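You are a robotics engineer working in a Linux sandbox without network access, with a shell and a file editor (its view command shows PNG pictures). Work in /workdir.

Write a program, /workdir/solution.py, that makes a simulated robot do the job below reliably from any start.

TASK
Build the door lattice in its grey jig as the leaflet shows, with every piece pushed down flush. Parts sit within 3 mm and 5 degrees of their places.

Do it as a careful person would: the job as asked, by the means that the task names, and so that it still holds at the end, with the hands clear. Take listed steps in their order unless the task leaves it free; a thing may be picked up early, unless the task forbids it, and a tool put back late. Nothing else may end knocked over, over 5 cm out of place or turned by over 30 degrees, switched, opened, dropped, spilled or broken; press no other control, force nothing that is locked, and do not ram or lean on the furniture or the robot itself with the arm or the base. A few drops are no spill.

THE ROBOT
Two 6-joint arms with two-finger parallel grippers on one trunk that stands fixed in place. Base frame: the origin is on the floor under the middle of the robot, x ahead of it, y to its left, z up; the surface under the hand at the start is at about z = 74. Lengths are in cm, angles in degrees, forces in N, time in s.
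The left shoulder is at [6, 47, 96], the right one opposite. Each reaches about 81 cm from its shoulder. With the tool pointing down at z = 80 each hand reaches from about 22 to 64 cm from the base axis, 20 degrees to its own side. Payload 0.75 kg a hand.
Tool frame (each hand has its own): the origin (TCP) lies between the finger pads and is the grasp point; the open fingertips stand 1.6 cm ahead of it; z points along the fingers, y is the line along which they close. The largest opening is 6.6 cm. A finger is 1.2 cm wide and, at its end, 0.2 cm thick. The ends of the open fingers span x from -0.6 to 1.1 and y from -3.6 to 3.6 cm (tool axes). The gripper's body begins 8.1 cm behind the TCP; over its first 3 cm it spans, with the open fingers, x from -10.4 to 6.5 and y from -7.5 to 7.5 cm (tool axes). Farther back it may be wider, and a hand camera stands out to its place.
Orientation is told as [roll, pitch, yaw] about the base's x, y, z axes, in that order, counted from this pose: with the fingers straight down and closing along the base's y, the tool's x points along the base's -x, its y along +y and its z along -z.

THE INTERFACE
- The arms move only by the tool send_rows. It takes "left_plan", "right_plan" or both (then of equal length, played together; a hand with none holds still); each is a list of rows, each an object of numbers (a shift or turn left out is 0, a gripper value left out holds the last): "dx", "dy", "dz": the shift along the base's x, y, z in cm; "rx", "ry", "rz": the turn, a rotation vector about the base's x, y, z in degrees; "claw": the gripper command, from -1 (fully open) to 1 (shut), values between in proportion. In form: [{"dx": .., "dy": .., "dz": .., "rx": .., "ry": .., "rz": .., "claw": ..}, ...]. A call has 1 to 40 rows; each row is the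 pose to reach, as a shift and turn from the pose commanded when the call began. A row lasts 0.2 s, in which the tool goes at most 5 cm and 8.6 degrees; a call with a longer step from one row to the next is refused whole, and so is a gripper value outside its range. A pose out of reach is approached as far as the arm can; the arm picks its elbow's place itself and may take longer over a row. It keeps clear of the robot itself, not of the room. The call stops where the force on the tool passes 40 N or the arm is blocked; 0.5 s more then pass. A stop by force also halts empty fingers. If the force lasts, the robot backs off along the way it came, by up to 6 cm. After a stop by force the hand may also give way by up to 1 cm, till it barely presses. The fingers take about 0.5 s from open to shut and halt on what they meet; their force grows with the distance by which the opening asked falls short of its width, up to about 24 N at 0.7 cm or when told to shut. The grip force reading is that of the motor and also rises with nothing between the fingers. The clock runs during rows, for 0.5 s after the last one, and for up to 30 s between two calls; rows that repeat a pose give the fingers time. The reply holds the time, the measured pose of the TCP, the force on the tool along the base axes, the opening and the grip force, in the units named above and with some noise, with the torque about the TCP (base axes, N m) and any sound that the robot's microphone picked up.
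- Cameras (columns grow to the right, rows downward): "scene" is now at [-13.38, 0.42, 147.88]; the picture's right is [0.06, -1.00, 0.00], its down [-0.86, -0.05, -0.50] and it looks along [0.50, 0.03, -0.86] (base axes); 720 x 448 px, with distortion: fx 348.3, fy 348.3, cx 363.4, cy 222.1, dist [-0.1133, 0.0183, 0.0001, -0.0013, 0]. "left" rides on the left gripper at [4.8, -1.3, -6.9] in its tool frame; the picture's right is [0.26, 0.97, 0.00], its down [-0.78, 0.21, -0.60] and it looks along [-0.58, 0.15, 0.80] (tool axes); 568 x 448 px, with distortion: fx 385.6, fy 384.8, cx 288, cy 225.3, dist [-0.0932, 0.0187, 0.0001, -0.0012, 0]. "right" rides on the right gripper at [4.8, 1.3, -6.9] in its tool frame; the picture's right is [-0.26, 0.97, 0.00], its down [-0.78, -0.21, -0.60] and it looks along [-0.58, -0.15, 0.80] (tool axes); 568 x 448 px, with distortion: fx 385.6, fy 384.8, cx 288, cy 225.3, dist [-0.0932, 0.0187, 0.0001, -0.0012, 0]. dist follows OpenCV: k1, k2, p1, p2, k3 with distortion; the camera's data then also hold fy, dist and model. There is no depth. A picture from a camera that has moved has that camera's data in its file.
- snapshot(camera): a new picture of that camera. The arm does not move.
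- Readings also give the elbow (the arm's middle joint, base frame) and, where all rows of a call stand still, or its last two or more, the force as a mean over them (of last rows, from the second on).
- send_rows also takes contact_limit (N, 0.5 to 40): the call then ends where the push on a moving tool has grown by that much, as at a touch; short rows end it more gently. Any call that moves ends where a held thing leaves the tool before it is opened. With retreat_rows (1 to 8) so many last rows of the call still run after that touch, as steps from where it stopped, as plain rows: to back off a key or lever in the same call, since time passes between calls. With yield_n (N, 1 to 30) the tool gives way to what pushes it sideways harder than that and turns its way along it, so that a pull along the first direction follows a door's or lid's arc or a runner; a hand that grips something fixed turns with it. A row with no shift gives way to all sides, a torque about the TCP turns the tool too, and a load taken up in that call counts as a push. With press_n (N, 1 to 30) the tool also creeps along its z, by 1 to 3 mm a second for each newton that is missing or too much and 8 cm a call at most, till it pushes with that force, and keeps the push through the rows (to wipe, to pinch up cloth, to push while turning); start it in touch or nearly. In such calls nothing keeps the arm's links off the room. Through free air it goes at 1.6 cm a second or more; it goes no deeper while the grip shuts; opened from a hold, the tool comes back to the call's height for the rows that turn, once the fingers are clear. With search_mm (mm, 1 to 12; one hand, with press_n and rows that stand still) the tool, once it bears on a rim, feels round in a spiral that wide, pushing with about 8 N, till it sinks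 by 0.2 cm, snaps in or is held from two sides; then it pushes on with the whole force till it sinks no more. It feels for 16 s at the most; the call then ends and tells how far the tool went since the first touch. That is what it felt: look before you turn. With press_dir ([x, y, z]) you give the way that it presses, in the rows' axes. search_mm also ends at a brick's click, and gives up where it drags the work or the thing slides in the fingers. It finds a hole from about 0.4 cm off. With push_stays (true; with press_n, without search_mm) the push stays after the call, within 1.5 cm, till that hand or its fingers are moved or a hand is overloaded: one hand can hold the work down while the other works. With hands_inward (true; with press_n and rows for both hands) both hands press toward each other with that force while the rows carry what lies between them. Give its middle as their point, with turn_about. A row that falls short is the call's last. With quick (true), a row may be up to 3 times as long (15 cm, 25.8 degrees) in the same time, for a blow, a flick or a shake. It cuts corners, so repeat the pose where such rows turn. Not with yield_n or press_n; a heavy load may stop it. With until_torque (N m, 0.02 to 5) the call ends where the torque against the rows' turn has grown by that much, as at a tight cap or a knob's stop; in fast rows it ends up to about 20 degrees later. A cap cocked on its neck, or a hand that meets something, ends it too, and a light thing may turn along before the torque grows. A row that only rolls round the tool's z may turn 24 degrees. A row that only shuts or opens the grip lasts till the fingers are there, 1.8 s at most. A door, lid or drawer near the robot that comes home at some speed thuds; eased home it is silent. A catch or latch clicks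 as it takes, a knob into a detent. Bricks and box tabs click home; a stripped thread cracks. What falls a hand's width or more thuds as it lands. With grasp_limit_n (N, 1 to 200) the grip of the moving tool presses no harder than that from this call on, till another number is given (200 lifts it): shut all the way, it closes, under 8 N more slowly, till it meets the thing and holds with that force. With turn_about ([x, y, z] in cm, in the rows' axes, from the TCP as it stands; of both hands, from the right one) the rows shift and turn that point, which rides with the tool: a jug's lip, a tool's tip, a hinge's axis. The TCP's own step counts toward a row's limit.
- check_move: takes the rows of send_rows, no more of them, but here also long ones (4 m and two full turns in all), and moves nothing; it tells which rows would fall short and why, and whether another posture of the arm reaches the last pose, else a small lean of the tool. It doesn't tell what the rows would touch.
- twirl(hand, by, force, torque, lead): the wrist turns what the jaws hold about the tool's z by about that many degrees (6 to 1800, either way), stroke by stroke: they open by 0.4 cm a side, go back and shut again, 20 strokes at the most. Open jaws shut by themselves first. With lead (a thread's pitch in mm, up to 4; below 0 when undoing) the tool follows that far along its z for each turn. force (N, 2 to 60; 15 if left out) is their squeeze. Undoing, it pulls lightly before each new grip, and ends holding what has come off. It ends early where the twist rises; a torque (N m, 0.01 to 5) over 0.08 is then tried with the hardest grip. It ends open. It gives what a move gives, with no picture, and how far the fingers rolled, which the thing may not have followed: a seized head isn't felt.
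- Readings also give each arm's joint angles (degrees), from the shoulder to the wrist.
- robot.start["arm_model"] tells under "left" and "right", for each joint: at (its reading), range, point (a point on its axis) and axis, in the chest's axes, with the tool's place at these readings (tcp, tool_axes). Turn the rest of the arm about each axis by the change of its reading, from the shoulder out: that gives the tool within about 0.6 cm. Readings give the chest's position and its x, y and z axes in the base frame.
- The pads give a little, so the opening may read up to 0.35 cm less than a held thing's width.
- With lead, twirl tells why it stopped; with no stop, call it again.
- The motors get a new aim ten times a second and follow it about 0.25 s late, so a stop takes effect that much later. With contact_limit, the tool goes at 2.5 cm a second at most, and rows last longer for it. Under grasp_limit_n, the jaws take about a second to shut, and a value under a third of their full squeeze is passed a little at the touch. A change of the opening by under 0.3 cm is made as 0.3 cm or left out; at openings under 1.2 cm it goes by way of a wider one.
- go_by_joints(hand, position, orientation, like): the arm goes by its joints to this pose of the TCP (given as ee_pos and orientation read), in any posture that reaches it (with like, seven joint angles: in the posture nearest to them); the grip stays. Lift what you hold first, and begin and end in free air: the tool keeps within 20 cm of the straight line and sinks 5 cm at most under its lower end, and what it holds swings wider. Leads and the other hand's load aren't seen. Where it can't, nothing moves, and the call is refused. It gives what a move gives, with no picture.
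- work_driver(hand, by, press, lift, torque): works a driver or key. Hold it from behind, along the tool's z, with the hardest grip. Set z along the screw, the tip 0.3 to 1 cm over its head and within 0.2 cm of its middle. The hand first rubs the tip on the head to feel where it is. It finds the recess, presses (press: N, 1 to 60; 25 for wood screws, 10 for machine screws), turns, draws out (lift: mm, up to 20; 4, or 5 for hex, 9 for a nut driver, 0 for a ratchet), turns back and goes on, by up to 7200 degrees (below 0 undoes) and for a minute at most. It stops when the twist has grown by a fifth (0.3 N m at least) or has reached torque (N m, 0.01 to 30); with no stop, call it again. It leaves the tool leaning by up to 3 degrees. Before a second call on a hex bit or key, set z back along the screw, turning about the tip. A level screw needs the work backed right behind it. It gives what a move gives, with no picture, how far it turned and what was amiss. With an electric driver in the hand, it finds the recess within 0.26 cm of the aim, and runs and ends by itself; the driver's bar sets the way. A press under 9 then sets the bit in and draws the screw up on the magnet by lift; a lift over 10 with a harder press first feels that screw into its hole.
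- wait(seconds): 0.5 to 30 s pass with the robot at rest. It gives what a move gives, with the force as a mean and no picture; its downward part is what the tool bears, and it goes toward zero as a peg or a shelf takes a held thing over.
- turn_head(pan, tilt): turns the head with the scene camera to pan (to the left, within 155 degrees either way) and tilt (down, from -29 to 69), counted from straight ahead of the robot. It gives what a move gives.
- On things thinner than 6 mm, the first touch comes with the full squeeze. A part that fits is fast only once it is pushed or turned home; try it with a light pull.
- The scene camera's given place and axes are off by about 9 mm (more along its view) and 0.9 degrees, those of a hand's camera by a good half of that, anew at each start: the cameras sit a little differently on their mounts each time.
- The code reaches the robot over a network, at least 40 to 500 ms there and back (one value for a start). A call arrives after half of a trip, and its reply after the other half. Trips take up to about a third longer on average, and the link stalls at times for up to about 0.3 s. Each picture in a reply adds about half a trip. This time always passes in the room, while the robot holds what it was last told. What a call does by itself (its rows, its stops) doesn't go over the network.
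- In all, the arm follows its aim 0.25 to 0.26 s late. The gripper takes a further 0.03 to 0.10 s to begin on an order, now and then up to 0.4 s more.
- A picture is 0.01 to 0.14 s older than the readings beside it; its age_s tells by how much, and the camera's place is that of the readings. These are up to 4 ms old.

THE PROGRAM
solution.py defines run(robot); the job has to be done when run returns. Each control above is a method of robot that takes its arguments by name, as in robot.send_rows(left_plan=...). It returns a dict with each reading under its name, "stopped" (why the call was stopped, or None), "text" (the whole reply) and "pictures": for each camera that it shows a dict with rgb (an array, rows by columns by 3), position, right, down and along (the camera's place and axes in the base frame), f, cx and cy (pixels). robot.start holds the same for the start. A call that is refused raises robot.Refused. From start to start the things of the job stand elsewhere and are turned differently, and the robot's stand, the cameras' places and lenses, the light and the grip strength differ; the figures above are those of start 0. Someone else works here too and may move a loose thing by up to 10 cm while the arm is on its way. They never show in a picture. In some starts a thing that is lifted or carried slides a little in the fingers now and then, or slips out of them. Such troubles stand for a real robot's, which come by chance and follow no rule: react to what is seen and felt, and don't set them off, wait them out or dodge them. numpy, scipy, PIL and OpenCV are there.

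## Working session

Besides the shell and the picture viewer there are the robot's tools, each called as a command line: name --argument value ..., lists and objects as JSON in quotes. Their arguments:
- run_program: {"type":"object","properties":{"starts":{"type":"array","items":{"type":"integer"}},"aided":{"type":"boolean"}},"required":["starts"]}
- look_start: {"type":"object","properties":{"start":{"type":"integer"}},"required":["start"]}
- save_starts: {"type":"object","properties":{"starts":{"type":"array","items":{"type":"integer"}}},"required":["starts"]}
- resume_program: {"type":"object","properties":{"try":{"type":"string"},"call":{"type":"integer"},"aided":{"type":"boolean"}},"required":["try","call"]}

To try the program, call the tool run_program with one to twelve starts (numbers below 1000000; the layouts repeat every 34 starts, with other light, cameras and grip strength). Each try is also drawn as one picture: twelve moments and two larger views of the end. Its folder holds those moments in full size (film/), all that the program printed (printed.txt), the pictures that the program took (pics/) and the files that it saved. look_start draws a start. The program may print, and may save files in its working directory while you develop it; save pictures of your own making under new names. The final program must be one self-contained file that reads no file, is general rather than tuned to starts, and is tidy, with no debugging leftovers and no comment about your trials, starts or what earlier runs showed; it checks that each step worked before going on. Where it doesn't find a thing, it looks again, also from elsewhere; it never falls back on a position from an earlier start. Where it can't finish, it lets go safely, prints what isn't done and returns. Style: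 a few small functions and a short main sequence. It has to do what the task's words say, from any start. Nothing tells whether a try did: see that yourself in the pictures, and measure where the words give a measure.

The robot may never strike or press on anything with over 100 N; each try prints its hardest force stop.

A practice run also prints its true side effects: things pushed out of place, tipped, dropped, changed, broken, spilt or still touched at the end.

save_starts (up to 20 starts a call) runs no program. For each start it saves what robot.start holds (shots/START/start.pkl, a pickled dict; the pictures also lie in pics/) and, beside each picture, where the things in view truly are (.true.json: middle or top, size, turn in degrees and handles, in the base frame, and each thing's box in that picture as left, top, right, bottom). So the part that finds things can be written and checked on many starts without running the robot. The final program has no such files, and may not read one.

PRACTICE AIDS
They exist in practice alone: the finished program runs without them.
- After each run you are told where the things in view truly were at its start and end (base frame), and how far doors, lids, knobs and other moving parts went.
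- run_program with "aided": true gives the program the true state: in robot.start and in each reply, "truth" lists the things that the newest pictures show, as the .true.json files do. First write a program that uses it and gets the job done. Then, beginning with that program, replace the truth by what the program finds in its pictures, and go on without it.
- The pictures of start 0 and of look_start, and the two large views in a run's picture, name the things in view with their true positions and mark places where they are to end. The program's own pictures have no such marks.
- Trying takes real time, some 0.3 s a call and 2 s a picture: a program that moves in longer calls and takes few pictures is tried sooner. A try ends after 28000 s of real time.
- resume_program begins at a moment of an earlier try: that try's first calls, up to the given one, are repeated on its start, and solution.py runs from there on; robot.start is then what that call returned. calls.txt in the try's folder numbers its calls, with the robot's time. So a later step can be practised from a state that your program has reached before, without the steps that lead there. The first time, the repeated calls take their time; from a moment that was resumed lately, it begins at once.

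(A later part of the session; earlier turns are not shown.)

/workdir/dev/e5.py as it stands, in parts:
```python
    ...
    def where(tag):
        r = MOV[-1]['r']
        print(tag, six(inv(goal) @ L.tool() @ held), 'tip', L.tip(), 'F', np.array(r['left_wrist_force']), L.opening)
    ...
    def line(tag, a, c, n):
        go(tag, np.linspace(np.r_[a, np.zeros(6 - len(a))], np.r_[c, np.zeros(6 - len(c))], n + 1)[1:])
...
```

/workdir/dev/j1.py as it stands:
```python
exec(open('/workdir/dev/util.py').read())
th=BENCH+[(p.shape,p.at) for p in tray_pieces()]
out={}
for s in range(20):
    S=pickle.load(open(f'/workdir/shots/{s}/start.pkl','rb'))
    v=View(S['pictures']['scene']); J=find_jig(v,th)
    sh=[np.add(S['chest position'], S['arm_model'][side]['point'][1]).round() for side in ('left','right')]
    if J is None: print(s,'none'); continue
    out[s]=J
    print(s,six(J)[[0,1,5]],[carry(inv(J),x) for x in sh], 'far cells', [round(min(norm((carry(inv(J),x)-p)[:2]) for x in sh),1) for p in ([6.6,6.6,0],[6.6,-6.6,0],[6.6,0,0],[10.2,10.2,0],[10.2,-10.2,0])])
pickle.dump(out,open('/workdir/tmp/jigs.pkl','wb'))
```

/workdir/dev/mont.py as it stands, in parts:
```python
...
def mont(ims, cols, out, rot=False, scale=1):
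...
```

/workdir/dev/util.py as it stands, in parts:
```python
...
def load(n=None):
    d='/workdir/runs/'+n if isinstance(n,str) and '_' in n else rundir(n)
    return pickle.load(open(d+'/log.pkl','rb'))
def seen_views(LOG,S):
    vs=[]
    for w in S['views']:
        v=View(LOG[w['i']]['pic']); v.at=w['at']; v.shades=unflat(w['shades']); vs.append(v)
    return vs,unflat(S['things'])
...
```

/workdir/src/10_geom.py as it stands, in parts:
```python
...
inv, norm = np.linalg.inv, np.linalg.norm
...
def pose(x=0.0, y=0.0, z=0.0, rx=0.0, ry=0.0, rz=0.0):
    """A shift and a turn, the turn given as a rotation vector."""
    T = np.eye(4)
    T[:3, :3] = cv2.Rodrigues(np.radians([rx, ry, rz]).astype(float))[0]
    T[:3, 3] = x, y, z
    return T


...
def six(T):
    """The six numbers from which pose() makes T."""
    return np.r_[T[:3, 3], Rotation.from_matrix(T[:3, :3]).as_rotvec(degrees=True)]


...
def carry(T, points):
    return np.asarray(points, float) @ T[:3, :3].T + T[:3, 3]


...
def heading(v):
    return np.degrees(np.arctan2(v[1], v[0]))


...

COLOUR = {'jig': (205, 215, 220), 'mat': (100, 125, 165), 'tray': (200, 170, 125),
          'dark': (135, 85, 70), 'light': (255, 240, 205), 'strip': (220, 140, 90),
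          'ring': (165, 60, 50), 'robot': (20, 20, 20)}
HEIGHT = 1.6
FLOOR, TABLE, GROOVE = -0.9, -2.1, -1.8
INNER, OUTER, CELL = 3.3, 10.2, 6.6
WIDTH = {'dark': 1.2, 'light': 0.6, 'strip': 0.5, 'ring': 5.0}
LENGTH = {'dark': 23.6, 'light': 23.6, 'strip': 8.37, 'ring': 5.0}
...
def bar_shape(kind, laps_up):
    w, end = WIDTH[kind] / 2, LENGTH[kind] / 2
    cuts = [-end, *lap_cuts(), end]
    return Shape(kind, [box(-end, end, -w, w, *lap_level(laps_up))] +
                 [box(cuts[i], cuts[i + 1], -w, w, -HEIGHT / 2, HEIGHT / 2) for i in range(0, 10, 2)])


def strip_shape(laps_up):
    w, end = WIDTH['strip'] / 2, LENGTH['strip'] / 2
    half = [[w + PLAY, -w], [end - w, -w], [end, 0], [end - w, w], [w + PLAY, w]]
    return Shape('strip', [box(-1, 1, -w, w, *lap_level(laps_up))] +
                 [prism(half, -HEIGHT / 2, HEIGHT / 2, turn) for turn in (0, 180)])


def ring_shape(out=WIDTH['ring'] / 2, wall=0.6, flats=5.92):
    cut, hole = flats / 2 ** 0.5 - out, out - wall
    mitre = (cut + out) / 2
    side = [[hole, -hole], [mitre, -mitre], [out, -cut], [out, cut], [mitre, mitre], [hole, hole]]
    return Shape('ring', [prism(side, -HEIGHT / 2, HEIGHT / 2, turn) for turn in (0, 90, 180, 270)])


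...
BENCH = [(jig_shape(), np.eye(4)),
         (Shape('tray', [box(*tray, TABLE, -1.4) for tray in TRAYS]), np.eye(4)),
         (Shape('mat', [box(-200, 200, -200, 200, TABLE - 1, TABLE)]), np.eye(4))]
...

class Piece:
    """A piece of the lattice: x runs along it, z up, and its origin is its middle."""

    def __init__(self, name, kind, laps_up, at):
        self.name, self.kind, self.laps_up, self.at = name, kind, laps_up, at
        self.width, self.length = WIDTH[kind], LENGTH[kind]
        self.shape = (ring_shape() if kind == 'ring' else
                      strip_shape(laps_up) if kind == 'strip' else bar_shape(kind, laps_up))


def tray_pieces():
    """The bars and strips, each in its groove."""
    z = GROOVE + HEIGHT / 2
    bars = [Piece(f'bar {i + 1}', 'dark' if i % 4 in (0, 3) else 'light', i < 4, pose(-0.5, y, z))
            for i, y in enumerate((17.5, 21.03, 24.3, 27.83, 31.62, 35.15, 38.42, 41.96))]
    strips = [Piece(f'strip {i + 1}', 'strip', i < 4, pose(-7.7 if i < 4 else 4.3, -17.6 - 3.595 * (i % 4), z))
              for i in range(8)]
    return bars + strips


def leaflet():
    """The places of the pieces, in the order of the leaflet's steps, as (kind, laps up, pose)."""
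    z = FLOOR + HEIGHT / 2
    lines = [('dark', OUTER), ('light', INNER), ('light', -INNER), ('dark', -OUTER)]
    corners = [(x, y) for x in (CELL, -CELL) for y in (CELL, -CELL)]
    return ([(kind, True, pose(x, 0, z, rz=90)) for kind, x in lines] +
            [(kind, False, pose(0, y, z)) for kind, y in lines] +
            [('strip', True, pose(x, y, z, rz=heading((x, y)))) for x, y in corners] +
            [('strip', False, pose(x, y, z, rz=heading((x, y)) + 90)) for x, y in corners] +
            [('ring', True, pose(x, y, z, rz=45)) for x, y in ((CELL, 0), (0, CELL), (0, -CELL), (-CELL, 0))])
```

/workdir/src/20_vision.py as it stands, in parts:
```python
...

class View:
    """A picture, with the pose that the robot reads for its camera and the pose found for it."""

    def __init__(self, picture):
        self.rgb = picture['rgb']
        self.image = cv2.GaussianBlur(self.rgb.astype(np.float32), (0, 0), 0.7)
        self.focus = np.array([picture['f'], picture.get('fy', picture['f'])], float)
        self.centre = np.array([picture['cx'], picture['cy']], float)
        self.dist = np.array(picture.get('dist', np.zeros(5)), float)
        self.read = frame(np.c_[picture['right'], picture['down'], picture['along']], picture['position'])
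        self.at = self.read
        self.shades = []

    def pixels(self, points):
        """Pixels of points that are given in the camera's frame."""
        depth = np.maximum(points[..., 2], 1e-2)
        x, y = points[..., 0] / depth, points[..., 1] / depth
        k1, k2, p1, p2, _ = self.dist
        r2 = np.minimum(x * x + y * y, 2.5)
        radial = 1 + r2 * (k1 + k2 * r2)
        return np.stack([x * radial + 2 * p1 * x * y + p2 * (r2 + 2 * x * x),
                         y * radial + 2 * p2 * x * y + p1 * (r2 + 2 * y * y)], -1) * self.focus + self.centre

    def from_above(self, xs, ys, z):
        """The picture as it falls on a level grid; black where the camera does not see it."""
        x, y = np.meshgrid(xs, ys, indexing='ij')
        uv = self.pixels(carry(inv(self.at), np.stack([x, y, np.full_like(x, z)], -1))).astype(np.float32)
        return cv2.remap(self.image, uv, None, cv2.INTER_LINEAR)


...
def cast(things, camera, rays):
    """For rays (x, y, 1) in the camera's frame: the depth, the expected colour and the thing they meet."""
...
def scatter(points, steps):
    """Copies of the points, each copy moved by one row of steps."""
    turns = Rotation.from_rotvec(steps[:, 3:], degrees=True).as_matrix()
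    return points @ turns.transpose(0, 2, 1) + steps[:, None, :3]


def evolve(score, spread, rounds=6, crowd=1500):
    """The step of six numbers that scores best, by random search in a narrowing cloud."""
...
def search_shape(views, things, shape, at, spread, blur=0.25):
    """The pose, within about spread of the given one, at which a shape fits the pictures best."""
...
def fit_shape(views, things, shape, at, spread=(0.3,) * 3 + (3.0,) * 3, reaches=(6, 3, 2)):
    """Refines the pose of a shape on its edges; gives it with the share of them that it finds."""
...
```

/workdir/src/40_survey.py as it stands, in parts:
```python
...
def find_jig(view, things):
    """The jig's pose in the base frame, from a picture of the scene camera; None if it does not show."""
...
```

View /workdir/tmp/s.png

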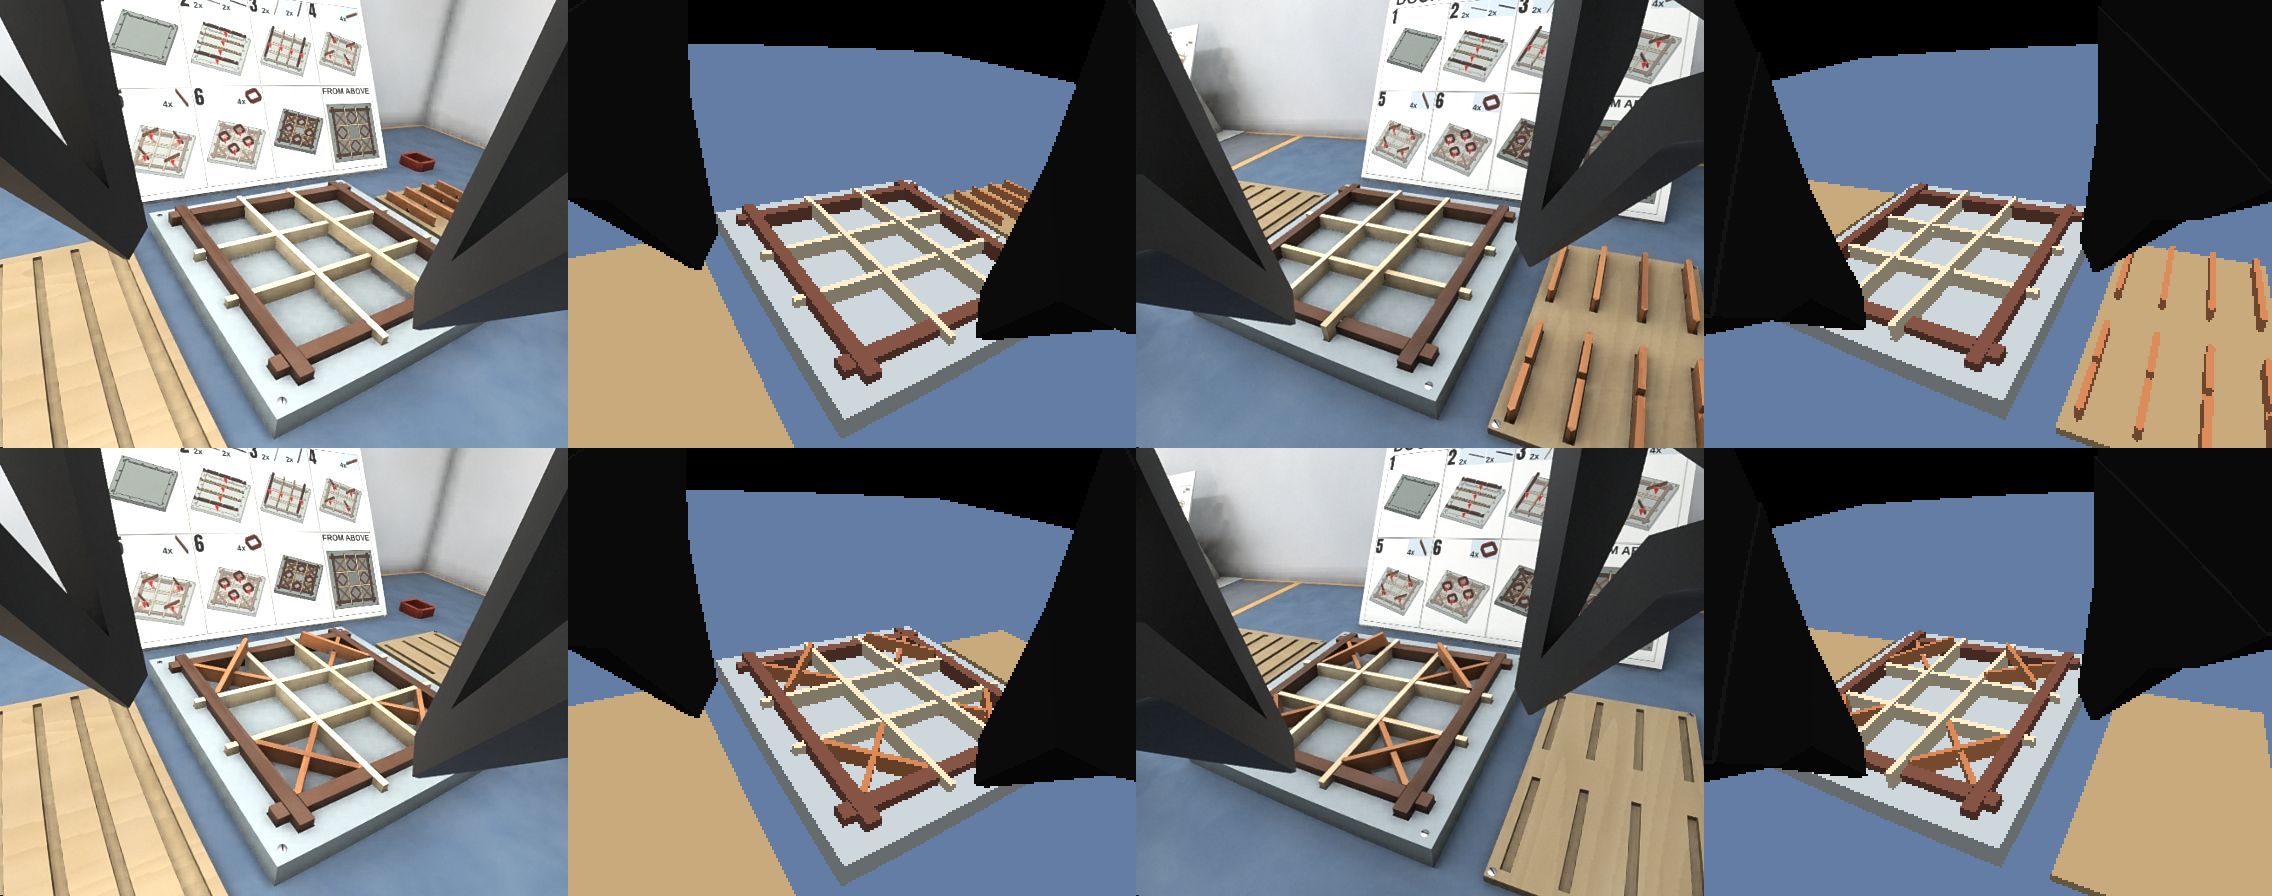

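```bash
cd /workdir && cat > dev/j2.py <<'EOF'
exec(open('/workdir/dev/util.py').read())
th=BENCH+[(p.shape,p.at) for p in tray_pieces()]
ims=[]
for s in range(0,20):
    S=pickle.load(open(f'/workdir/shots/{s}/start.pkl','rb'))
    v=View(S['pictures']['scene']); J=find_jig(v,th)
    xs,ys=np.arange(40,-35,-0.3),np.arange(55,-65,-0.3)
    im=v.from_above(xs,ys,-1.6).clip(0,255).astype(np.uint8)[:,:,::-1].copy()
    for x in range(-30,41,10): cv2.line(im,(0,int((40-x)/.3)),(8,int((40-x)/.3)),(0,255,0),1+(x==0))
    for y in range(-60,51,10): cv2.line(im,(int((55-y)/.3),0),(int((55-y)/.3),8),(0,255,0),1+(y==0))
    cv2.putText(im,str(s),(10,240),0,0.7,(0,255,255),2); ims.append(im)
mont(ims,4,'/workdir/tmp/s.png')
EOF
python3 dev/j2.py
```

```text
(no output)
```

View /workdir/tmp/s.png

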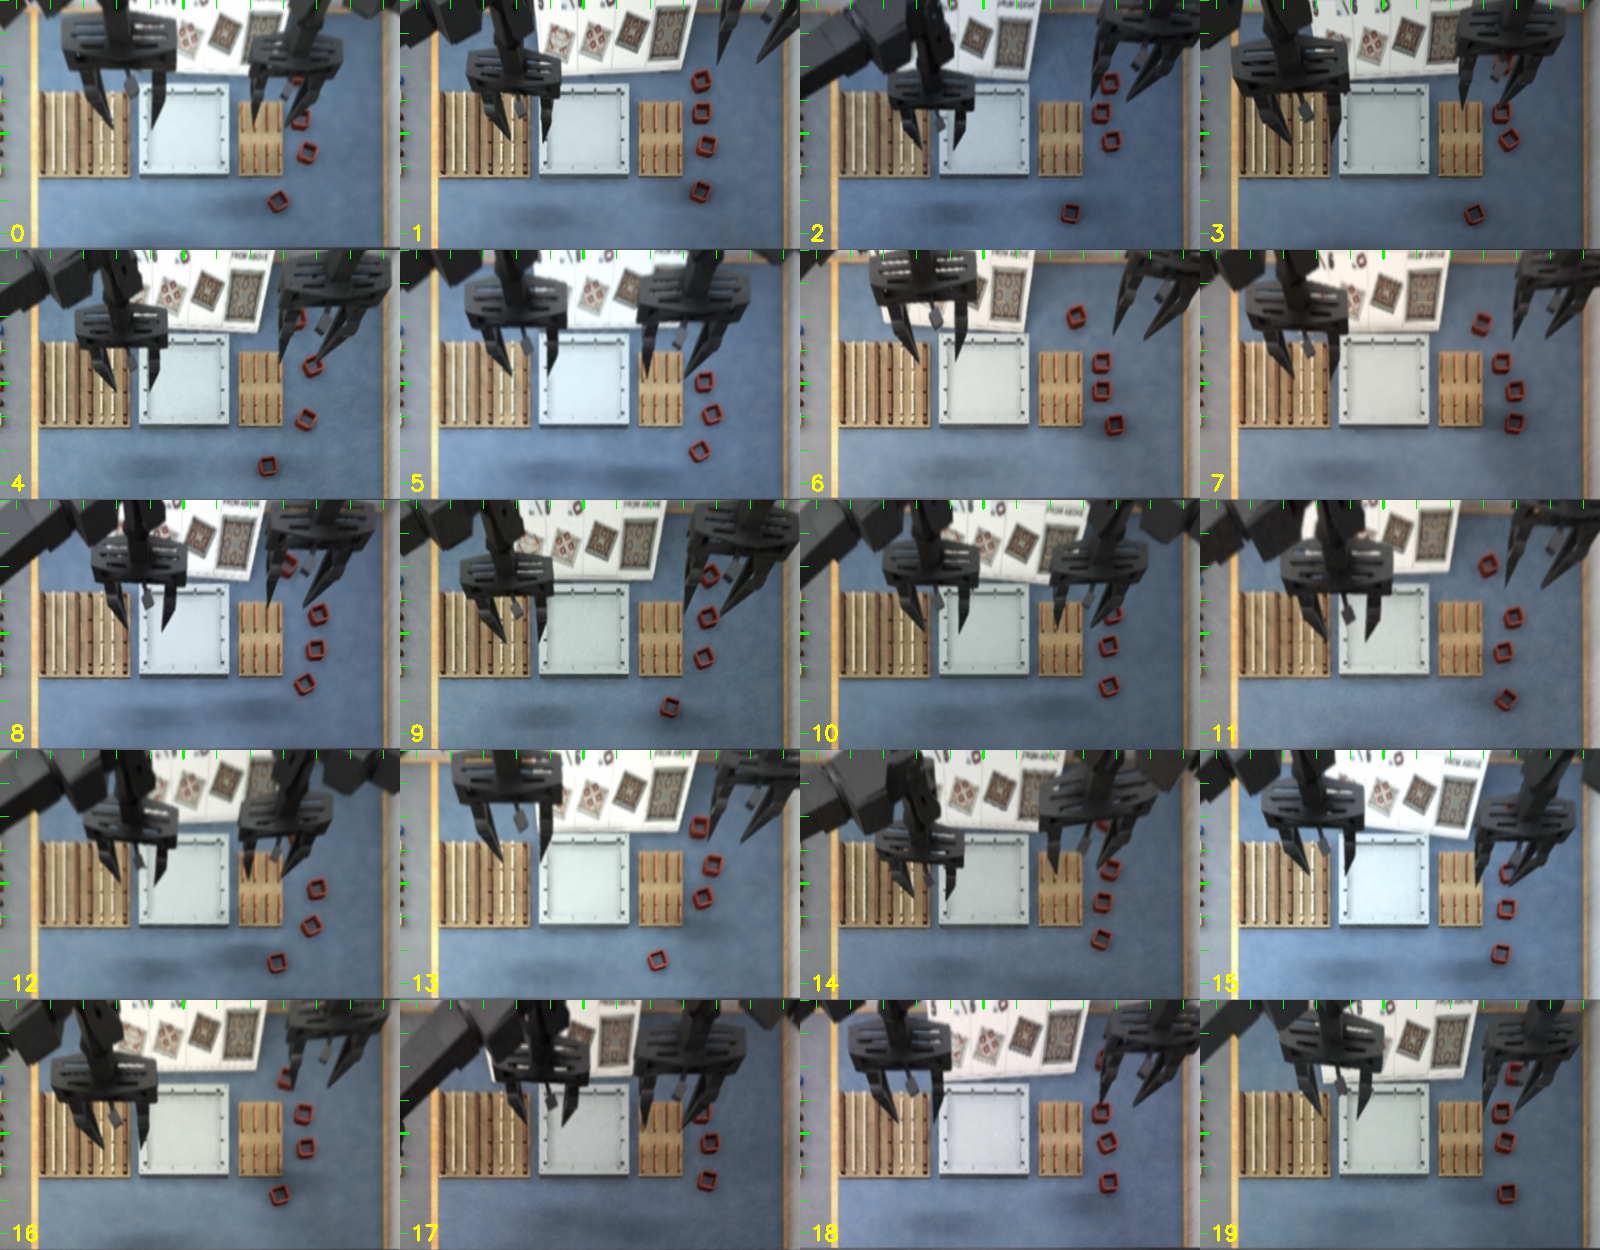

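```bash
cd /workdir && cp -r src tmp/src_031 && python3 - <<'EOF'
import re
def sub(path, old, new, count=1):
    s=open(path).read(); assert old in s, (path, old); open(path,'w').write(s.replace(old,new,count))
g='src/10_geom.py'
sub(g,"""COLOUR = {'jig': (205, 215, 220), 'mat': (100, 125, 165), 'tray': (200, 170, 125),
          'dark': (135, 85, 70), 'light': (255, 240, 205), 'strip': (220, 140, 90),
          'ring': (165, 60, 50), 'robot': (20, 20, 20)}""",
"""COLOUR = {'jig': (205, 216, 220), 'mat': (98, 122, 155), 'tray': (205, 178, 137),
          'dark': (138, 102, 84), 'light': (255, 238, 202), 'strip': (222, 150, 100),
          'ring': (175, 75, 62), 'robot': (20, 20, 20)}""")
s=open(g).read(); i=s.index('class Piece:')
s=s[:i]+'''class Piece:
    """A piece of the lattice, where it is and where it belongs. Its x runs along it, its origin is its middle."""

    def __init__(self, name, kind, laps_up, at):
        self.name, self.kind, self.laps_up, self.at, self.place = name, kind, laps_up, at, None
        self.width, self.length = WIDTH[kind], LENGTH[kind]
        self.is_bar, self.is_ring = kind in ('dark', 'light'), kind == 'ring'
        self.shape = (ring_shape() if self.is_ring else
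                      bar_shape(kind, laps_up) if self.is_bar else strip_shape(laps_up))
        self.turns = [pose(rz=turn) for turn in range(0, 360, 90 if self.is_ring else 180)]
        self.ends = np.array([carry(turn, (self.length / 2, 0, 0)) for turn in self.turns])
        self.core = np.concatenate([carry(turn, np.linspace((2.2, -1.6, 0), (2.2, 1.6, 0), 4) if self.is_ring else
                                          np.linspace((0.06, 0, 0), (0.47, 0, 0), 7) * self.length) for turn in self.turns])

    def aligned(self):
        """Where it is, told with its x as near as can be to that of its place."""
        return max((self.at @ turn for turn in self.turns), key=lambda at: at[:3, 0] @ self.place[:3, 0])

    def misfit(self):
        """How far its ends stray sideways from their places, and how high each stands above its place."""
        misses = carry(self.aligned(), self.ends) - carry(self.place, self.ends)
        return norm(misses[:, :2], axis=1).max() if self.stands() else np.inf, misses[:, 2]

    def stands(self):
        return self.at[2, 2] > 0.85

    def is_flush(self):
        stray, heights = self.misfit()
        return stray < 0.3 and heights.max() < 0.17

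    def has_entered(self):
        """Whether it has found its joints, so that a push would send it home."""
        stray, heights = self.misfit()
        return stray < 0.25 and (heights.max() < 0.5 if self.is_bar and self.laps_up else heights.mean() < 1.45)


def kit():
    """The bars and strips, each in its groove, and the rings, which have yet to be found."""
    z = GROOVE + HEIGHT / 2
    bars = [Piece(f'bar {i + 1}', 'dark' if i % 4 in (0, 3) else 'light', i < 4, pose(-0.5, y, z))
            for i, y in enumerate((17.5, 21.03, 24.3, 27.83, 31.62, 35.15, 38.42, 41.96))]
    strips = [Piece(f'strip {i + 1}', 'strip', i < 4, pose(-7.7 if i < 4 else 4.3, -17.6 - 3.595 * (i % 4), z))
              for i in range(8)]
    pieces = bars + strips + [Piece(f'ring {i + 1}', 'ring', True, None) for i in range(4)]
    for piece, place in zip(pieces, leaflet()):
        piece.place = place
    return pieces


def leaflet():
    """The places in the leaflet's order: lower bars, upper bars, lower strips, upper strips, rings."""
    z, lines = FLOOR + HEIGHT / 2, (OUTER, INNER, -INNER, -OUTER)
    corners = [(x, y) for x in (CELL, -CELL) for y in (CELL, -CELL)]
    return ([pose(x, 0, z, rz=90) for x in lines] + [pose(0, y, z) for y in lines] +
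            [pose(x, y, z, rz=heading((x, y)) + turn) for turn in (0, 90) for x, y in corners] +
            [pose(x, y, z, rz=45) for x, y in ((CELL, 0), (0, CELL), (0, -CELL), (-CELL, 0))])
'''
open(g,'w').write(s)
v='src/20_vision.py'
sub(v,'''    def from_above(self''','''    def rays(self, step):
        """The rays (x, y, 1) of every so many pixels."""
        uv = np.stack(np.meshgrid(*(np.arange(0.0, size, step) for size in self.rgb.shape[1::-1])), -1)
        matrix = np.r_[np.c_[np.diag(self.focus), self.centre], [[0, 0, 1]]]
        return cv2.convertPointsToHomogeneous(cv2.undistortPoints(uv.reshape(-1, 1, 2), matrix, self.dist))[:, 0]

    def from_above(self''')
open(v,'a').write('''

def tints(colours):
    """Colours as a brightness and two hues, in units that just tell the things here apart."""
    r, g, b = np.moveaxis(np.log(colours + 8), -1, 0)
    return np.stack([(r + g + b) / 1.5, (r - g) / 0.1, (g - b) / 0.1], -1)


def evidence(view, things, colour, bounds):
    """A map at half size of where, within bounds on the mat, a view shows a colour that the things do not explain."""
    rays, seen = view.rays(2), tints(view.image[::2, ::2])
    depth, expected, owner = cast(things + view.shades, view.at, rays)
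    ground = carry(view.at, rays * depth[:, None])[:, :2]
    known = ((owner < len(things)) & (ground > bounds[0]).all(1) & (ground < bounds[1]).all(1)).reshape(seen.shape[:2])
    expected = tints(expected).reshape(seen.shape)
    seen -= np.median((seen - expected)[known], 0) if known.any() else 0
    old = np.min([norm(seen - np.roll(expected, (i, j), (0, 1)), axis=2) for i in (-1, 0, 1) for j in (-1, 0, 1)], 0)
    new = np.min([norm(seen - tints(colour * light), axis=2) for light in (0.3, 0.5, 0.75, 1)], 0)
    return (np.clip(old - new, 0, 1) * known).astype(np.float32)


def search_colour(views, maps, points, at, spread):
    """The pose, within about spread of the given one, at which most of the points fall on evidence; and their share."""
    def score(steps, k):
        total = -0.003 * ((steps / spread) ** 2).sum(1)
        for view, found in zip(views, maps):
            uv = view.pixels(carry(inv(view.at) @ at, scatter(points, steps))).astype(np.float32) / 2
            total += cv2.remap(cv2.GaussianBlur(found, (0, 0), max(5 * k, 0.7)), uv, None, cv2.INTER_LINEAR).mean(1)
        return total / len(views)

    step = evolve(score, spread, rounds=10, crowd=16000)
    return at @ pose(*step), score(step[None], 0)[0]
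''')
EOF
sed -i 's/tray_pieces()/kit()[:16]/' dev/j1.py dev/j2.py
cat > dev/f1.py <<'EOF'
# global search for pieces taken out of the known things
exec(open('/workdir/dev/util.py').read())
LOG,MOV,KEEP,start,SEEN,POINTS=load(31)
P=kit(); ims=[]
def things_of(S,name):
    D=pickle.loads(POINTS[name])['pieces']
    for p,d in zip(P,D): p.at=d['at']
B=((-34,-60),(14.5,44))
for name,point,idx in (('pre','bars',[3,6,7,9]),('strip 1 loose','strip 1 loose',[8]),('strip 5 loose','strip 5 loose',[12]),('strip 8 far','done16',[12,13,14,15])):
    S=[S for S in SEEN if S['name']==name][0]; vs,_=seen_views(LOG,S); things_of(S,point)
    for i in idx:
        p=P[i]; th=BENCH+[(q.shape,q.at) for q in P[:16] if q is not p]; t=time.time()
        maps=[evidence(v,th,p.shape.colour,B) for v in vs]
        T,sc=search_colour(vs,maps,p.core,pose(0,0,0),np.array([9,9,1,1,5,70.]))
        print(name,p.name,round(sc,2),six(T),'true',six(p.at),round(time.time()-t,1))
        for v,m in zip(vs,maps):
            im=cv2.cvtColor((m*255).astype(np.uint8),cv2.COLOR_GRAY2BGR)
            for uv in v.pixels(carry(inv(v.at)@T,p.core))/2: cv2.circle(im,tuple(uv.round().astype(int).tolist()),1,(0,0,255),-1)
            im=im[::-1,::-1].copy(); cv2.putText(im,p.name,(5,20),0,0.6,(0,255,255),1); ims.append(im)
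mont(ims,6,'/workdir/tmp/s.png')
EOF
python3 dev/f1.py
```

```text
pre bar 4 0.57 [ -7.98   0.03  -2.47  -0.59  10.93 -81.22] true [-10.2   0.   -0.1   0.    0.   90. ] 0.6
pre bar 7 0.75 [ 0.68 -2.95  0.61  0.09  0.2  -1.66] true [ 0.02 -3.33  0.36 -1.21  1.73  0.14] 0.6
pre bar 8 0.72 [  1.16 -10.09   0.55  -1.08   1.4   -0.09] true [  0.03 -10.21  -0.07  -2.31  -0.16   0.05] 0.6
pre strip 2 0.49 [ -8.82 -21.22   0.08  -0.07   3.84   0.35] true [ -7.7 -21.2  -1.    0.    0.    0. ] 0.6
strip 1 loose strip 1 0.92 [ 6.73  6.46  0.89  0.66  7.77 39.98] true [   6.6    6.6   -0.1   -0.    -0.  -135. ] 0.6
strip 5 loose strip 5 0.75 [  6.82   6.62   1.12  -0.59   0.18 -43.78] true [  6.6   6.6  -0.1   0.    0.  135. ] 0.6
strip 8 far strip 5 0.71 [  6.73   6.43   1.09   0.08  -3.78 -43.67] true [  6.73   6.46   0.87  -6.53   0.18 137.46] 0.5
strip 8 far strip 6 0.78 [ 6.97 -6.55  0.83 -0.16 -2.19 43.07] true [ 6.81 -6.28  1.    2.49 -3.37 43.95] 0.4
strip 8 far strip 7 0.55 [-5.5   5.99 -0.59  1.08 14.38 29.88] true [  -6.62    6.61    0.01    3.86   -5.89 -134.81] 0.4
strip 8 far strip 8 0.69 [ -6.64  -6.68   0.84  -0.02   5.62 -43.17] true [ -6.72  -6.53   0.13  -2.58   3.62 -45.09] 0.4
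```

View /workdir/tmp/s.png

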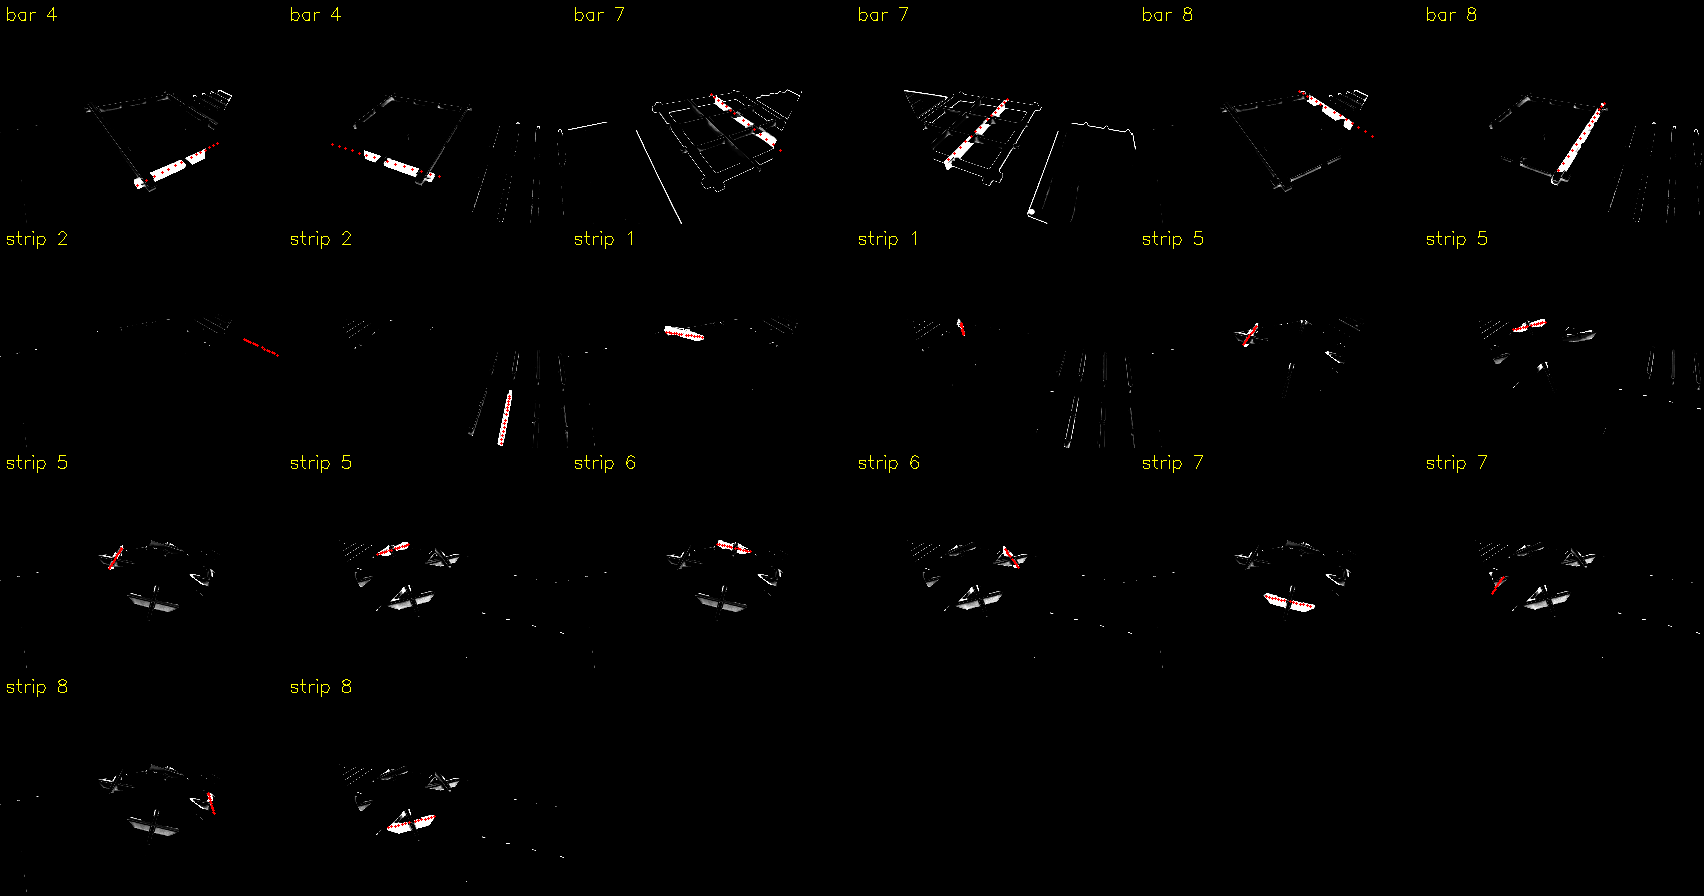

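```bash
cd /workdir && python3 - <<'EOF'
def sub(path, old, new, count=1):
    s=open(path).read(); assert old in s, (path, old); open(path,'w').write(s.replace(old,new,count))
v='src/20_vision.py'
sub(v,'''    return (np.clip(old - new, 0, 1) * known).astype(np.float32)
''','''    found = cv2.morphologyEx(np.clip(old - new, 0, 1).astype(np.float32), cv2.MORPH_OPEN, np.ones((2, 2)))
    return np.where(known, found, np.float32(UNSEEN))
''')
sub(v,'''            total += cv2.remap(cv2.GaussianBlur(found, (0, 0), max(5 * k, 0.7)), uv, None, cv2.INTER_LINEAR).mean(1)
''','''            blurred = cv2.GaussianBlur(found, (0, 0), max(5 * k, 1.5))
            total += cv2.remap(blurred, uv, None, cv2.INTER_LINEAR, borderValue=UNSEEN).mean(1)
''')
sub(v,'''class View:''','''UNSEEN = 0.25


class View:''')
sub(v,'''def tints(''','''def locate(views, things, shape, guesses, spread):
    """The best fit of a shape near any of the guessed poses, and the share of its edges that show there."""
    fits = []
    for at in guesses:
        for scale in (1, 0.4) if max(spread[:3]) > 0.45 else (1,):
            at = search_shape(views, things, shape, at, scale * np.array(spread), 0.6 * scale * max(spread[:3]))
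        fits.append(fit_shape(views, things, shape, at, spread, (3, 2, 2)))
    return max(fits, key=lambda fit: fit[1])


def tints(''')
EOF
cat > dev/f1.py <<'EOF'
# global search for pieces taken out of the known things
exec(open('/workdir/dev/util.py').read())
LOG,MOV,KEEP,start,SEEN,POINTS=load(31)
P=kit(); ims=[]
def things_of(S,name):
    D=pickle.loads(POINTS[name])['pieces']
    for p,d in zip(P,D): p.at=d['at']
B=((-34,-60),(14.5,44))
for name,point,idx in (('pre','bars',[3,6,7,9]),('strip 1 loose','strip 1 loose',[8]),('strip 2 loose','strip 2 loose',[9]),('strip 3 loose','strip 3 loose',[10]),('strip 5 loose','strip 5 loose',[12]),('strip 8 far','done16',[12,13,14,15])):
    S=[S for S in SEEN if S['name']==name][0]; vs,_=seen_views(LOG,S); things_of(S,point)
    for i in idx:
        p=P[i]; th=BENCH+[(q.shape,q.at) for q in P[:16] if q is not p]; t=time.time()
        maps=[evidence(v,th,p.shape.colour,B) for v in vs]
        T,sc=search_colour(vs,maps,p.core,pose(0,0,0),np.array([9,9,1,1,5,70.]))
        print(name,p.name,round(sc,2),six(T),'true',six(p.at),round(time.time()-t,1))
        for roll in (0,90,180,270):
            F,sh=locate(vs,th,p.shape,[T@pose(rx=roll)],(0.8,0.5,0.5,5,4,3) if not p.is_bar else (1,0.5,0.5,5,1.5,1.5))
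            print('     ',roll,round(sh,2),F[:3,3],F[:3,0],F[:3,2],round(time.time()-t,1))
EOF
python3 dev/f1.py
```

```text
pre bar 4 0.61 [ -7.99  -0.06  -2.5   -0.28   9.09 -82.3 ] true [-10.2   0.   -0.1   0.    0.   90. ] 0.5
      0 0.5 [-8.47 -0.16 -2.49] [ 0.1  -0.99 -0.13] [ 0.01 -0.13  0.99] 0.7
      90 0.12 [-7.89 -0.34 -2.46] [ 0.12 -0.99 -0.11] [-0.99 -0.13  0.1 ] 0.9
      180 0.5 [-8.27 -0.27 -2.56] [ 0.11 -0.99 -0.12] [-0.07  0.11 -0.99] 1.1
      270 0.22 [-7.91 -0.34 -2.41] [ 0.12 -0.99 -0.11] [ 0.99  0.13 -0.09] 1.2
pre bar 7 0.64 [ 2.4  -2.87  0.62 -0.2   0.34 -0.32] true [ 0.02 -3.33  0.36 -1.21  1.73  0.14] 0.6
      0 0.86 [ 0.58 -3.33  0.35] [ 1.    0.   -0.03] [0.03 0.02 1.  ] 1.1
      90 0.46 [ 2.06 -2.87  0.71] [ 1.    0.   -0.03] [ 0.01 -0.99  0.14] 1.5
      180 0.6 [ 2.02 -3.3   0.3 ] [ 1.    0.   -0.03] [-0.03  0.01 -1.  ] 2.0
      270 0.51 [ 4.09 -3.1   0.07] [ 1.   -0.01 -0.02] [ 0.    0.98 -0.2 ] 2.4
pre bar 8 0.67 [ 1.46 -9.81  0.42 -0.08  2.84  1.93] true [  0.03 -10.21  -0.07  -2.31  -0.16   0.05] 0.6
      0 0.84 [  1.79 -10.21  -0.06] [1. 0. 0.] [-0.    0.04  1.  ] 1.0
      90 0.67 [ 1.79 -9.91  0.2 ] [1. 0. 0.] [ 0.   -1.   -0.09] 1.5
      180 0.73 [  1.83 -10.23  -0.05] [1. 0. 0.] [ 0.   -0.05 -1.  ] 1.8
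      270 0.45 [ -0.03 -10.1    0.11] [ 1.   -0.02 -0.01] [0.02 0.99 0.14] 2.2
pre strip 2 0.57 [ -7.42 -21.05  -1.4    0.41   1.78   0.34] true [ -7.7 -21.2  -1.    0.    0.    0. ] 0.5
      0 0.82 [ -7.24 -21.3   -1.53] [1.   0.   0.01] [-0.01 -0.01  1.  ] 0.6
      90 0.48 [ -7.7  -21.6   -1.71] [ 1.    0.   -0.02] [ 0.   -1.   -0.04] 0.8
      180 0.51 [ -7.69 -21.31  -1.53] [ 0.99 -0.   -0.11] [-0.11 -0.01 -0.99] 0.9
      270 0.48 [ -7.41 -20.77  -1.93] [ 1.   -0.   -0.03] [0.   1.   0.04] 1.1
strip 1 loose strip 1 0.74 [ 6.72  6.79  1.38  0.18  3.54 41.24] true [   6.6    6.6   -0.1   -0.    -0.  -135. ] 0.6
      0 0.93 [6.61 6.59 1.22] [0.7  0.71 0.07] [-0.08 -0.02  1.  ] 0.7
      90 0.51 [6.11 6.99 1.62] [0.68 0.72 0.09] [ 0.68 -0.68  0.28] 0.9
      180 0.9 [6.61 6.6  1.22] [0.7  0.71 0.07] [ 0.08  0.02 -1.  ] 1.1
      270 0.49 [6.24 6.88 1.54] [0.72 0.7  0.07] [-0.66  0.7  -0.28] 1.3
strip 2 loose strip 2 0.86 [  6.98  -6.2    1.14   0.36   7.97 -39.01] true [  6.6  -6.6  -0.1   0.    0.  135. ] 0.5
      0 0.7 [ 6.61 -6.41  1.15] [ 0.77 -0.64 -0.05] [ 0.06 -0.    1.  ] 0.6
      90 0.38 [ 7.16 -6.23  1.17] [ 0.77 -0.64 -0.06] [-0.63 -0.77  0.07] 0.8
      180 0.79 [ 6.54 -6.44  1.22] [ 0.77 -0.64 -0.05] [-0.12 -0.07 -0.99] 1.0
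      270 0.41 [ 7.14 -6.51  0.81] [ 0.71 -0.71  0.01] [0.7  0.71 0.1 ] 1.2
strip 3 loose strip 3 0.66 [ -6.65   6.86   1.43  -0.44   3.47 -43.82] true [ -6.6   6.6  -0.1   0.    0.  135. ] 0.5
      0 0.95 [-6.62  6.64  0.96] [ 0.7  -0.71  0.05] [-0.07  0.01  1.  ] 0.7
      90 0.31 [-6.93  6.28  1.41] [ 0.72 -0.69 -0.06] [-0.69 -0.7  -0.19] 0.9
      180 0.8 [-6.63  6.62  0.99] [ 0.72 -0.7   0.04] [ 0.08  0.03 -1.  ] 1.1
      270 0.31 [-6.88  6.32  1.3 ] [ 0.76 -0.64 -0.05] [0.63 0.72 0.28] 1.3
strip 5 loose strip 5 0.61 [  6.78   6.85   1.36  -0.06  -1.67 -41.34] true [  6.6   6.6  -0.1   0.    0.  135. ] 0.5
      0 0.95 [6.57 6.55 1.27] [ 0.7  -0.7   0.13] [-0.09  0.09  0.99] 0.7
      90 0.48 [6.42 6.11 1.98] [ 0.73 -0.68  0.11] [-0.67 -0.68  0.29] 0.9
      180 0.89 [6.58 6.54 1.27] [ 0.7  -0.7   0.13] [ 0.09 -0.09 -0.99] 1.0
      270 0.46 [6.14 6.17 2.04] [ 0.7  -0.7   0.14] [ 0.71  0.65 -0.27] 1.2
strip 8 far strip 5 0.56 [  6.73   6.68   1.3   -0.51  -3.77 -41.29] true [  6.73   6.46   0.87  -6.53   0.18 137.46] 0.5
      0 0.92 [6.65 6.42 1.07] [ 0.68 -0.7   0.23] [-0.16  0.17  0.97] 0.6
      90 0.38 [5.62 6.77 1.57] [ 0.71 -0.66  0.23] [-0.7  -0.66  0.27] 0.8
      180 0.82 [6.64 6.43 1.07] [ 0.68 -0.7   0.24] [ 0.16 -0.17 -0.97] 1.0
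      270 0.44 [5.55 6.76 1.43] [ 0.71 -0.68  0.18] [ 0.7  0.7 -0.1] 1.2
strip 8 far strip 6 0.64 [ 6.87 -6.17  1.19  0.14 -3.69 43.32] true [ 6.81 -6.28  1.    2.49 -3.37 43.95] 0.5
      0 0.88 [ 6.64 -6.47  0.92] [0.68 0.71 0.17] [-0.13 -0.11  0.99] 0.6
      90 0.52 [ 6.16 -6.07  1.55] [0.75 0.66 0.01] [ 0.66 -0.75  0.03] 0.8
      180 0.84 [ 6.62 -6.49  0.91] [0.68 0.71 0.18] [ 0.14  0.11 -0.98] 0.9
      270 0.54 [ 6.58 -6.22  1.03] [0.75 0.66 0.01] [-0.63  0.71  0.32] 1.1
strip 8 far strip 7 0.55 [-5.76  6.19 -0.47  0.92 16.63 25.76] true [  -6.62    6.61    0.01    3.86   -5.89 -134.81] 0.5
      0 0.84 [-6.06  5.96 -0.85] [ 0.86  0.44 -0.26] [0.22 0.14 0.97] 0.7
      90 0.4 [-5.25  6.15 -1.44] [ 0.86  0.41 -0.3 ] [ 0.34 -0.91 -0.25] 0.8
      180 0.77 [-6.32  5.97 -0.63] [ 0.86  0.44 -0.25] [-0.19 -0.18 -0.96] 1.0
      270 0.4 [-5.44  6.32 -1.54] [ 0.79  0.48 -0.38] [-0.47  0.87  0.13] 1.1
strip 8 far strip 8 0.65 [ -6.75  -6.61   0.87  -0.24   5.41 -41.71] true [ -6.72  -6.53   0.13  -2.58   3.62 -45.09] 0.5
      0 0.79 [-6.64 -6.61  0.13] [ 0.7  -0.71 -0.04] [0.08 0.02 1.  ] 0.7
      90 0.4 [-6.61 -6.72  0.94] [ 0.81 -0.56 -0.2 ] [-0.5  -0.82  0.26] 0.9
      180 0.77 [-6.63 -6.63  0.13] [ 0.71 -0.71 -0.04] [-0.08 -0.02 -1.  ] 1.1
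      270 0.24 [-7.1  -7.13  1.04] [ 0.75 -0.66 -0.09] [ 0.61  0.73 -0.3 ] 1.3
```

```bash
cd /workdir && python3 - <<'EOF'
import pickle
L=pickle.load(open('runs/031_start0/log.pkl','rb')); print(L[1][5]['r'].keys()); print(L[1][5]['r']['text']); print(L[3].keys())
EOF
grep -h "STOP\|SAYS" runs/0*/printed.txt | cut -c1-220 | sed 's/[0-9]\+/N/g' | sort | uniq -c | sort -rn | head -20
```

```text
dict_keys(['stopped', 'text', 'clock', 'left_ee_pos', 'left_orientation', 'left_wrist_force', 'left_torque', 'left_grip_width', 'left_finger_force', 'left_joint angles', 'left_elbow', 'right_ee_pos', 'right_orientation', 'right_wrist_force', 'right_torque', 'right_grip_width', 'right_finger_force', 'right_joint angles', 'right_elbow', "left joints allow a turn about the tool's z of", 'chest position', 'chest axes', 'head pan, tilt'])
clock: 985.3
left_ee_pos: [53.26, 6.77, 78.67]
left_orientation: [2.0, -10.4, -32.1]
left_wrist_force: [8.1, -6.6, 13.8]
left_torque: [0.04, 0.23, 0.09]
left_grip_width: 0.0
left_finger_force: 18.5
left_joint angles: [41.6, 62.2, 0.0, 40.1, -3.9, 67.8, 10.8]
left_elbow: [27.9, 27.51, 104.7]
right_ee_pos: [37.04, -39.13, 95.8]
right_orientation: [-3.5, -0.1, 19.7]
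right_wrist_force: [-3.4, -0.1, -0.5]
right_torque: [0.05, 0.03, -0.08]
right_grip_width: 6.56
right_finger_force: 0.1
right_joint angles: [16.4, -4.1, 0.0, 114.8, -3.7, 69.1, -2.0]
right_elbow: [9.7, -45.9, 126.29]
left joints allow a turn about the tool's z of: [180.0, -160.0]
chest position: [-0.03, 0.01, 96.01]
chest axes: [[1.0, 0.0, 0.0002], [0.0, 1.0, 0.0], [-0.0002, 0.0, 1.0]]
head pan, tilt: [-0.1, 48.1]
dict_keys(['stopped', 'text', 'clock', 'left_ee_pos', 'left_orientation', 'left_wrist_force', 'left_torque', 'left_grip_width', 'left_finger_force', 'left_joint angles', 'left_elbow', 'right_ee_pos', 'right_orientation', 'right_wrist_force', 'right_torque', 'right_grip_width', 'right_finger_force', 'right_joint angles', 'right_elbow', "right joints allow a turn about the tool's z of", 'chest position', 'chest axes', 'head pan, tilt', 'pictures', 'arm_model'])
     27    SAYS N left joints allow a turn about the tool's z of: [N.N, -N.N]
     14    SAYS N right joints allow a turn about the tool's z of: [N.N, -N.N]
     10    SAYS N stops so far: N, the hardest at N N
      4    STOP N stopped in row N (right hand): the arm was blocked; the commanded pose is now the measured one
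      4    SAYS N stopped in row N (right hand): the arm was blocked; the commanded pose is now the measured one
      1    STOP N stopped in row N (right hand): the force on the tool passed its limit at N N (the readings are from after the stop); the commanded pose is now the measured one
      1    STOP N stopped in row N (left hand): the force on the tool passed its limit at N N (the readings are from after the stop); the commanded pose is now the measured one
      1    SAYS N stopped in row N (right hand): the force on the tool passed its limit at N N (the readings are from after the stop); the commanded pose is now the measured one
      1    SAYS N stopped in row N (left hand): the force on the tool passed its limit at N N (the readings are from after the stop); the commanded pose is now the measured one
```

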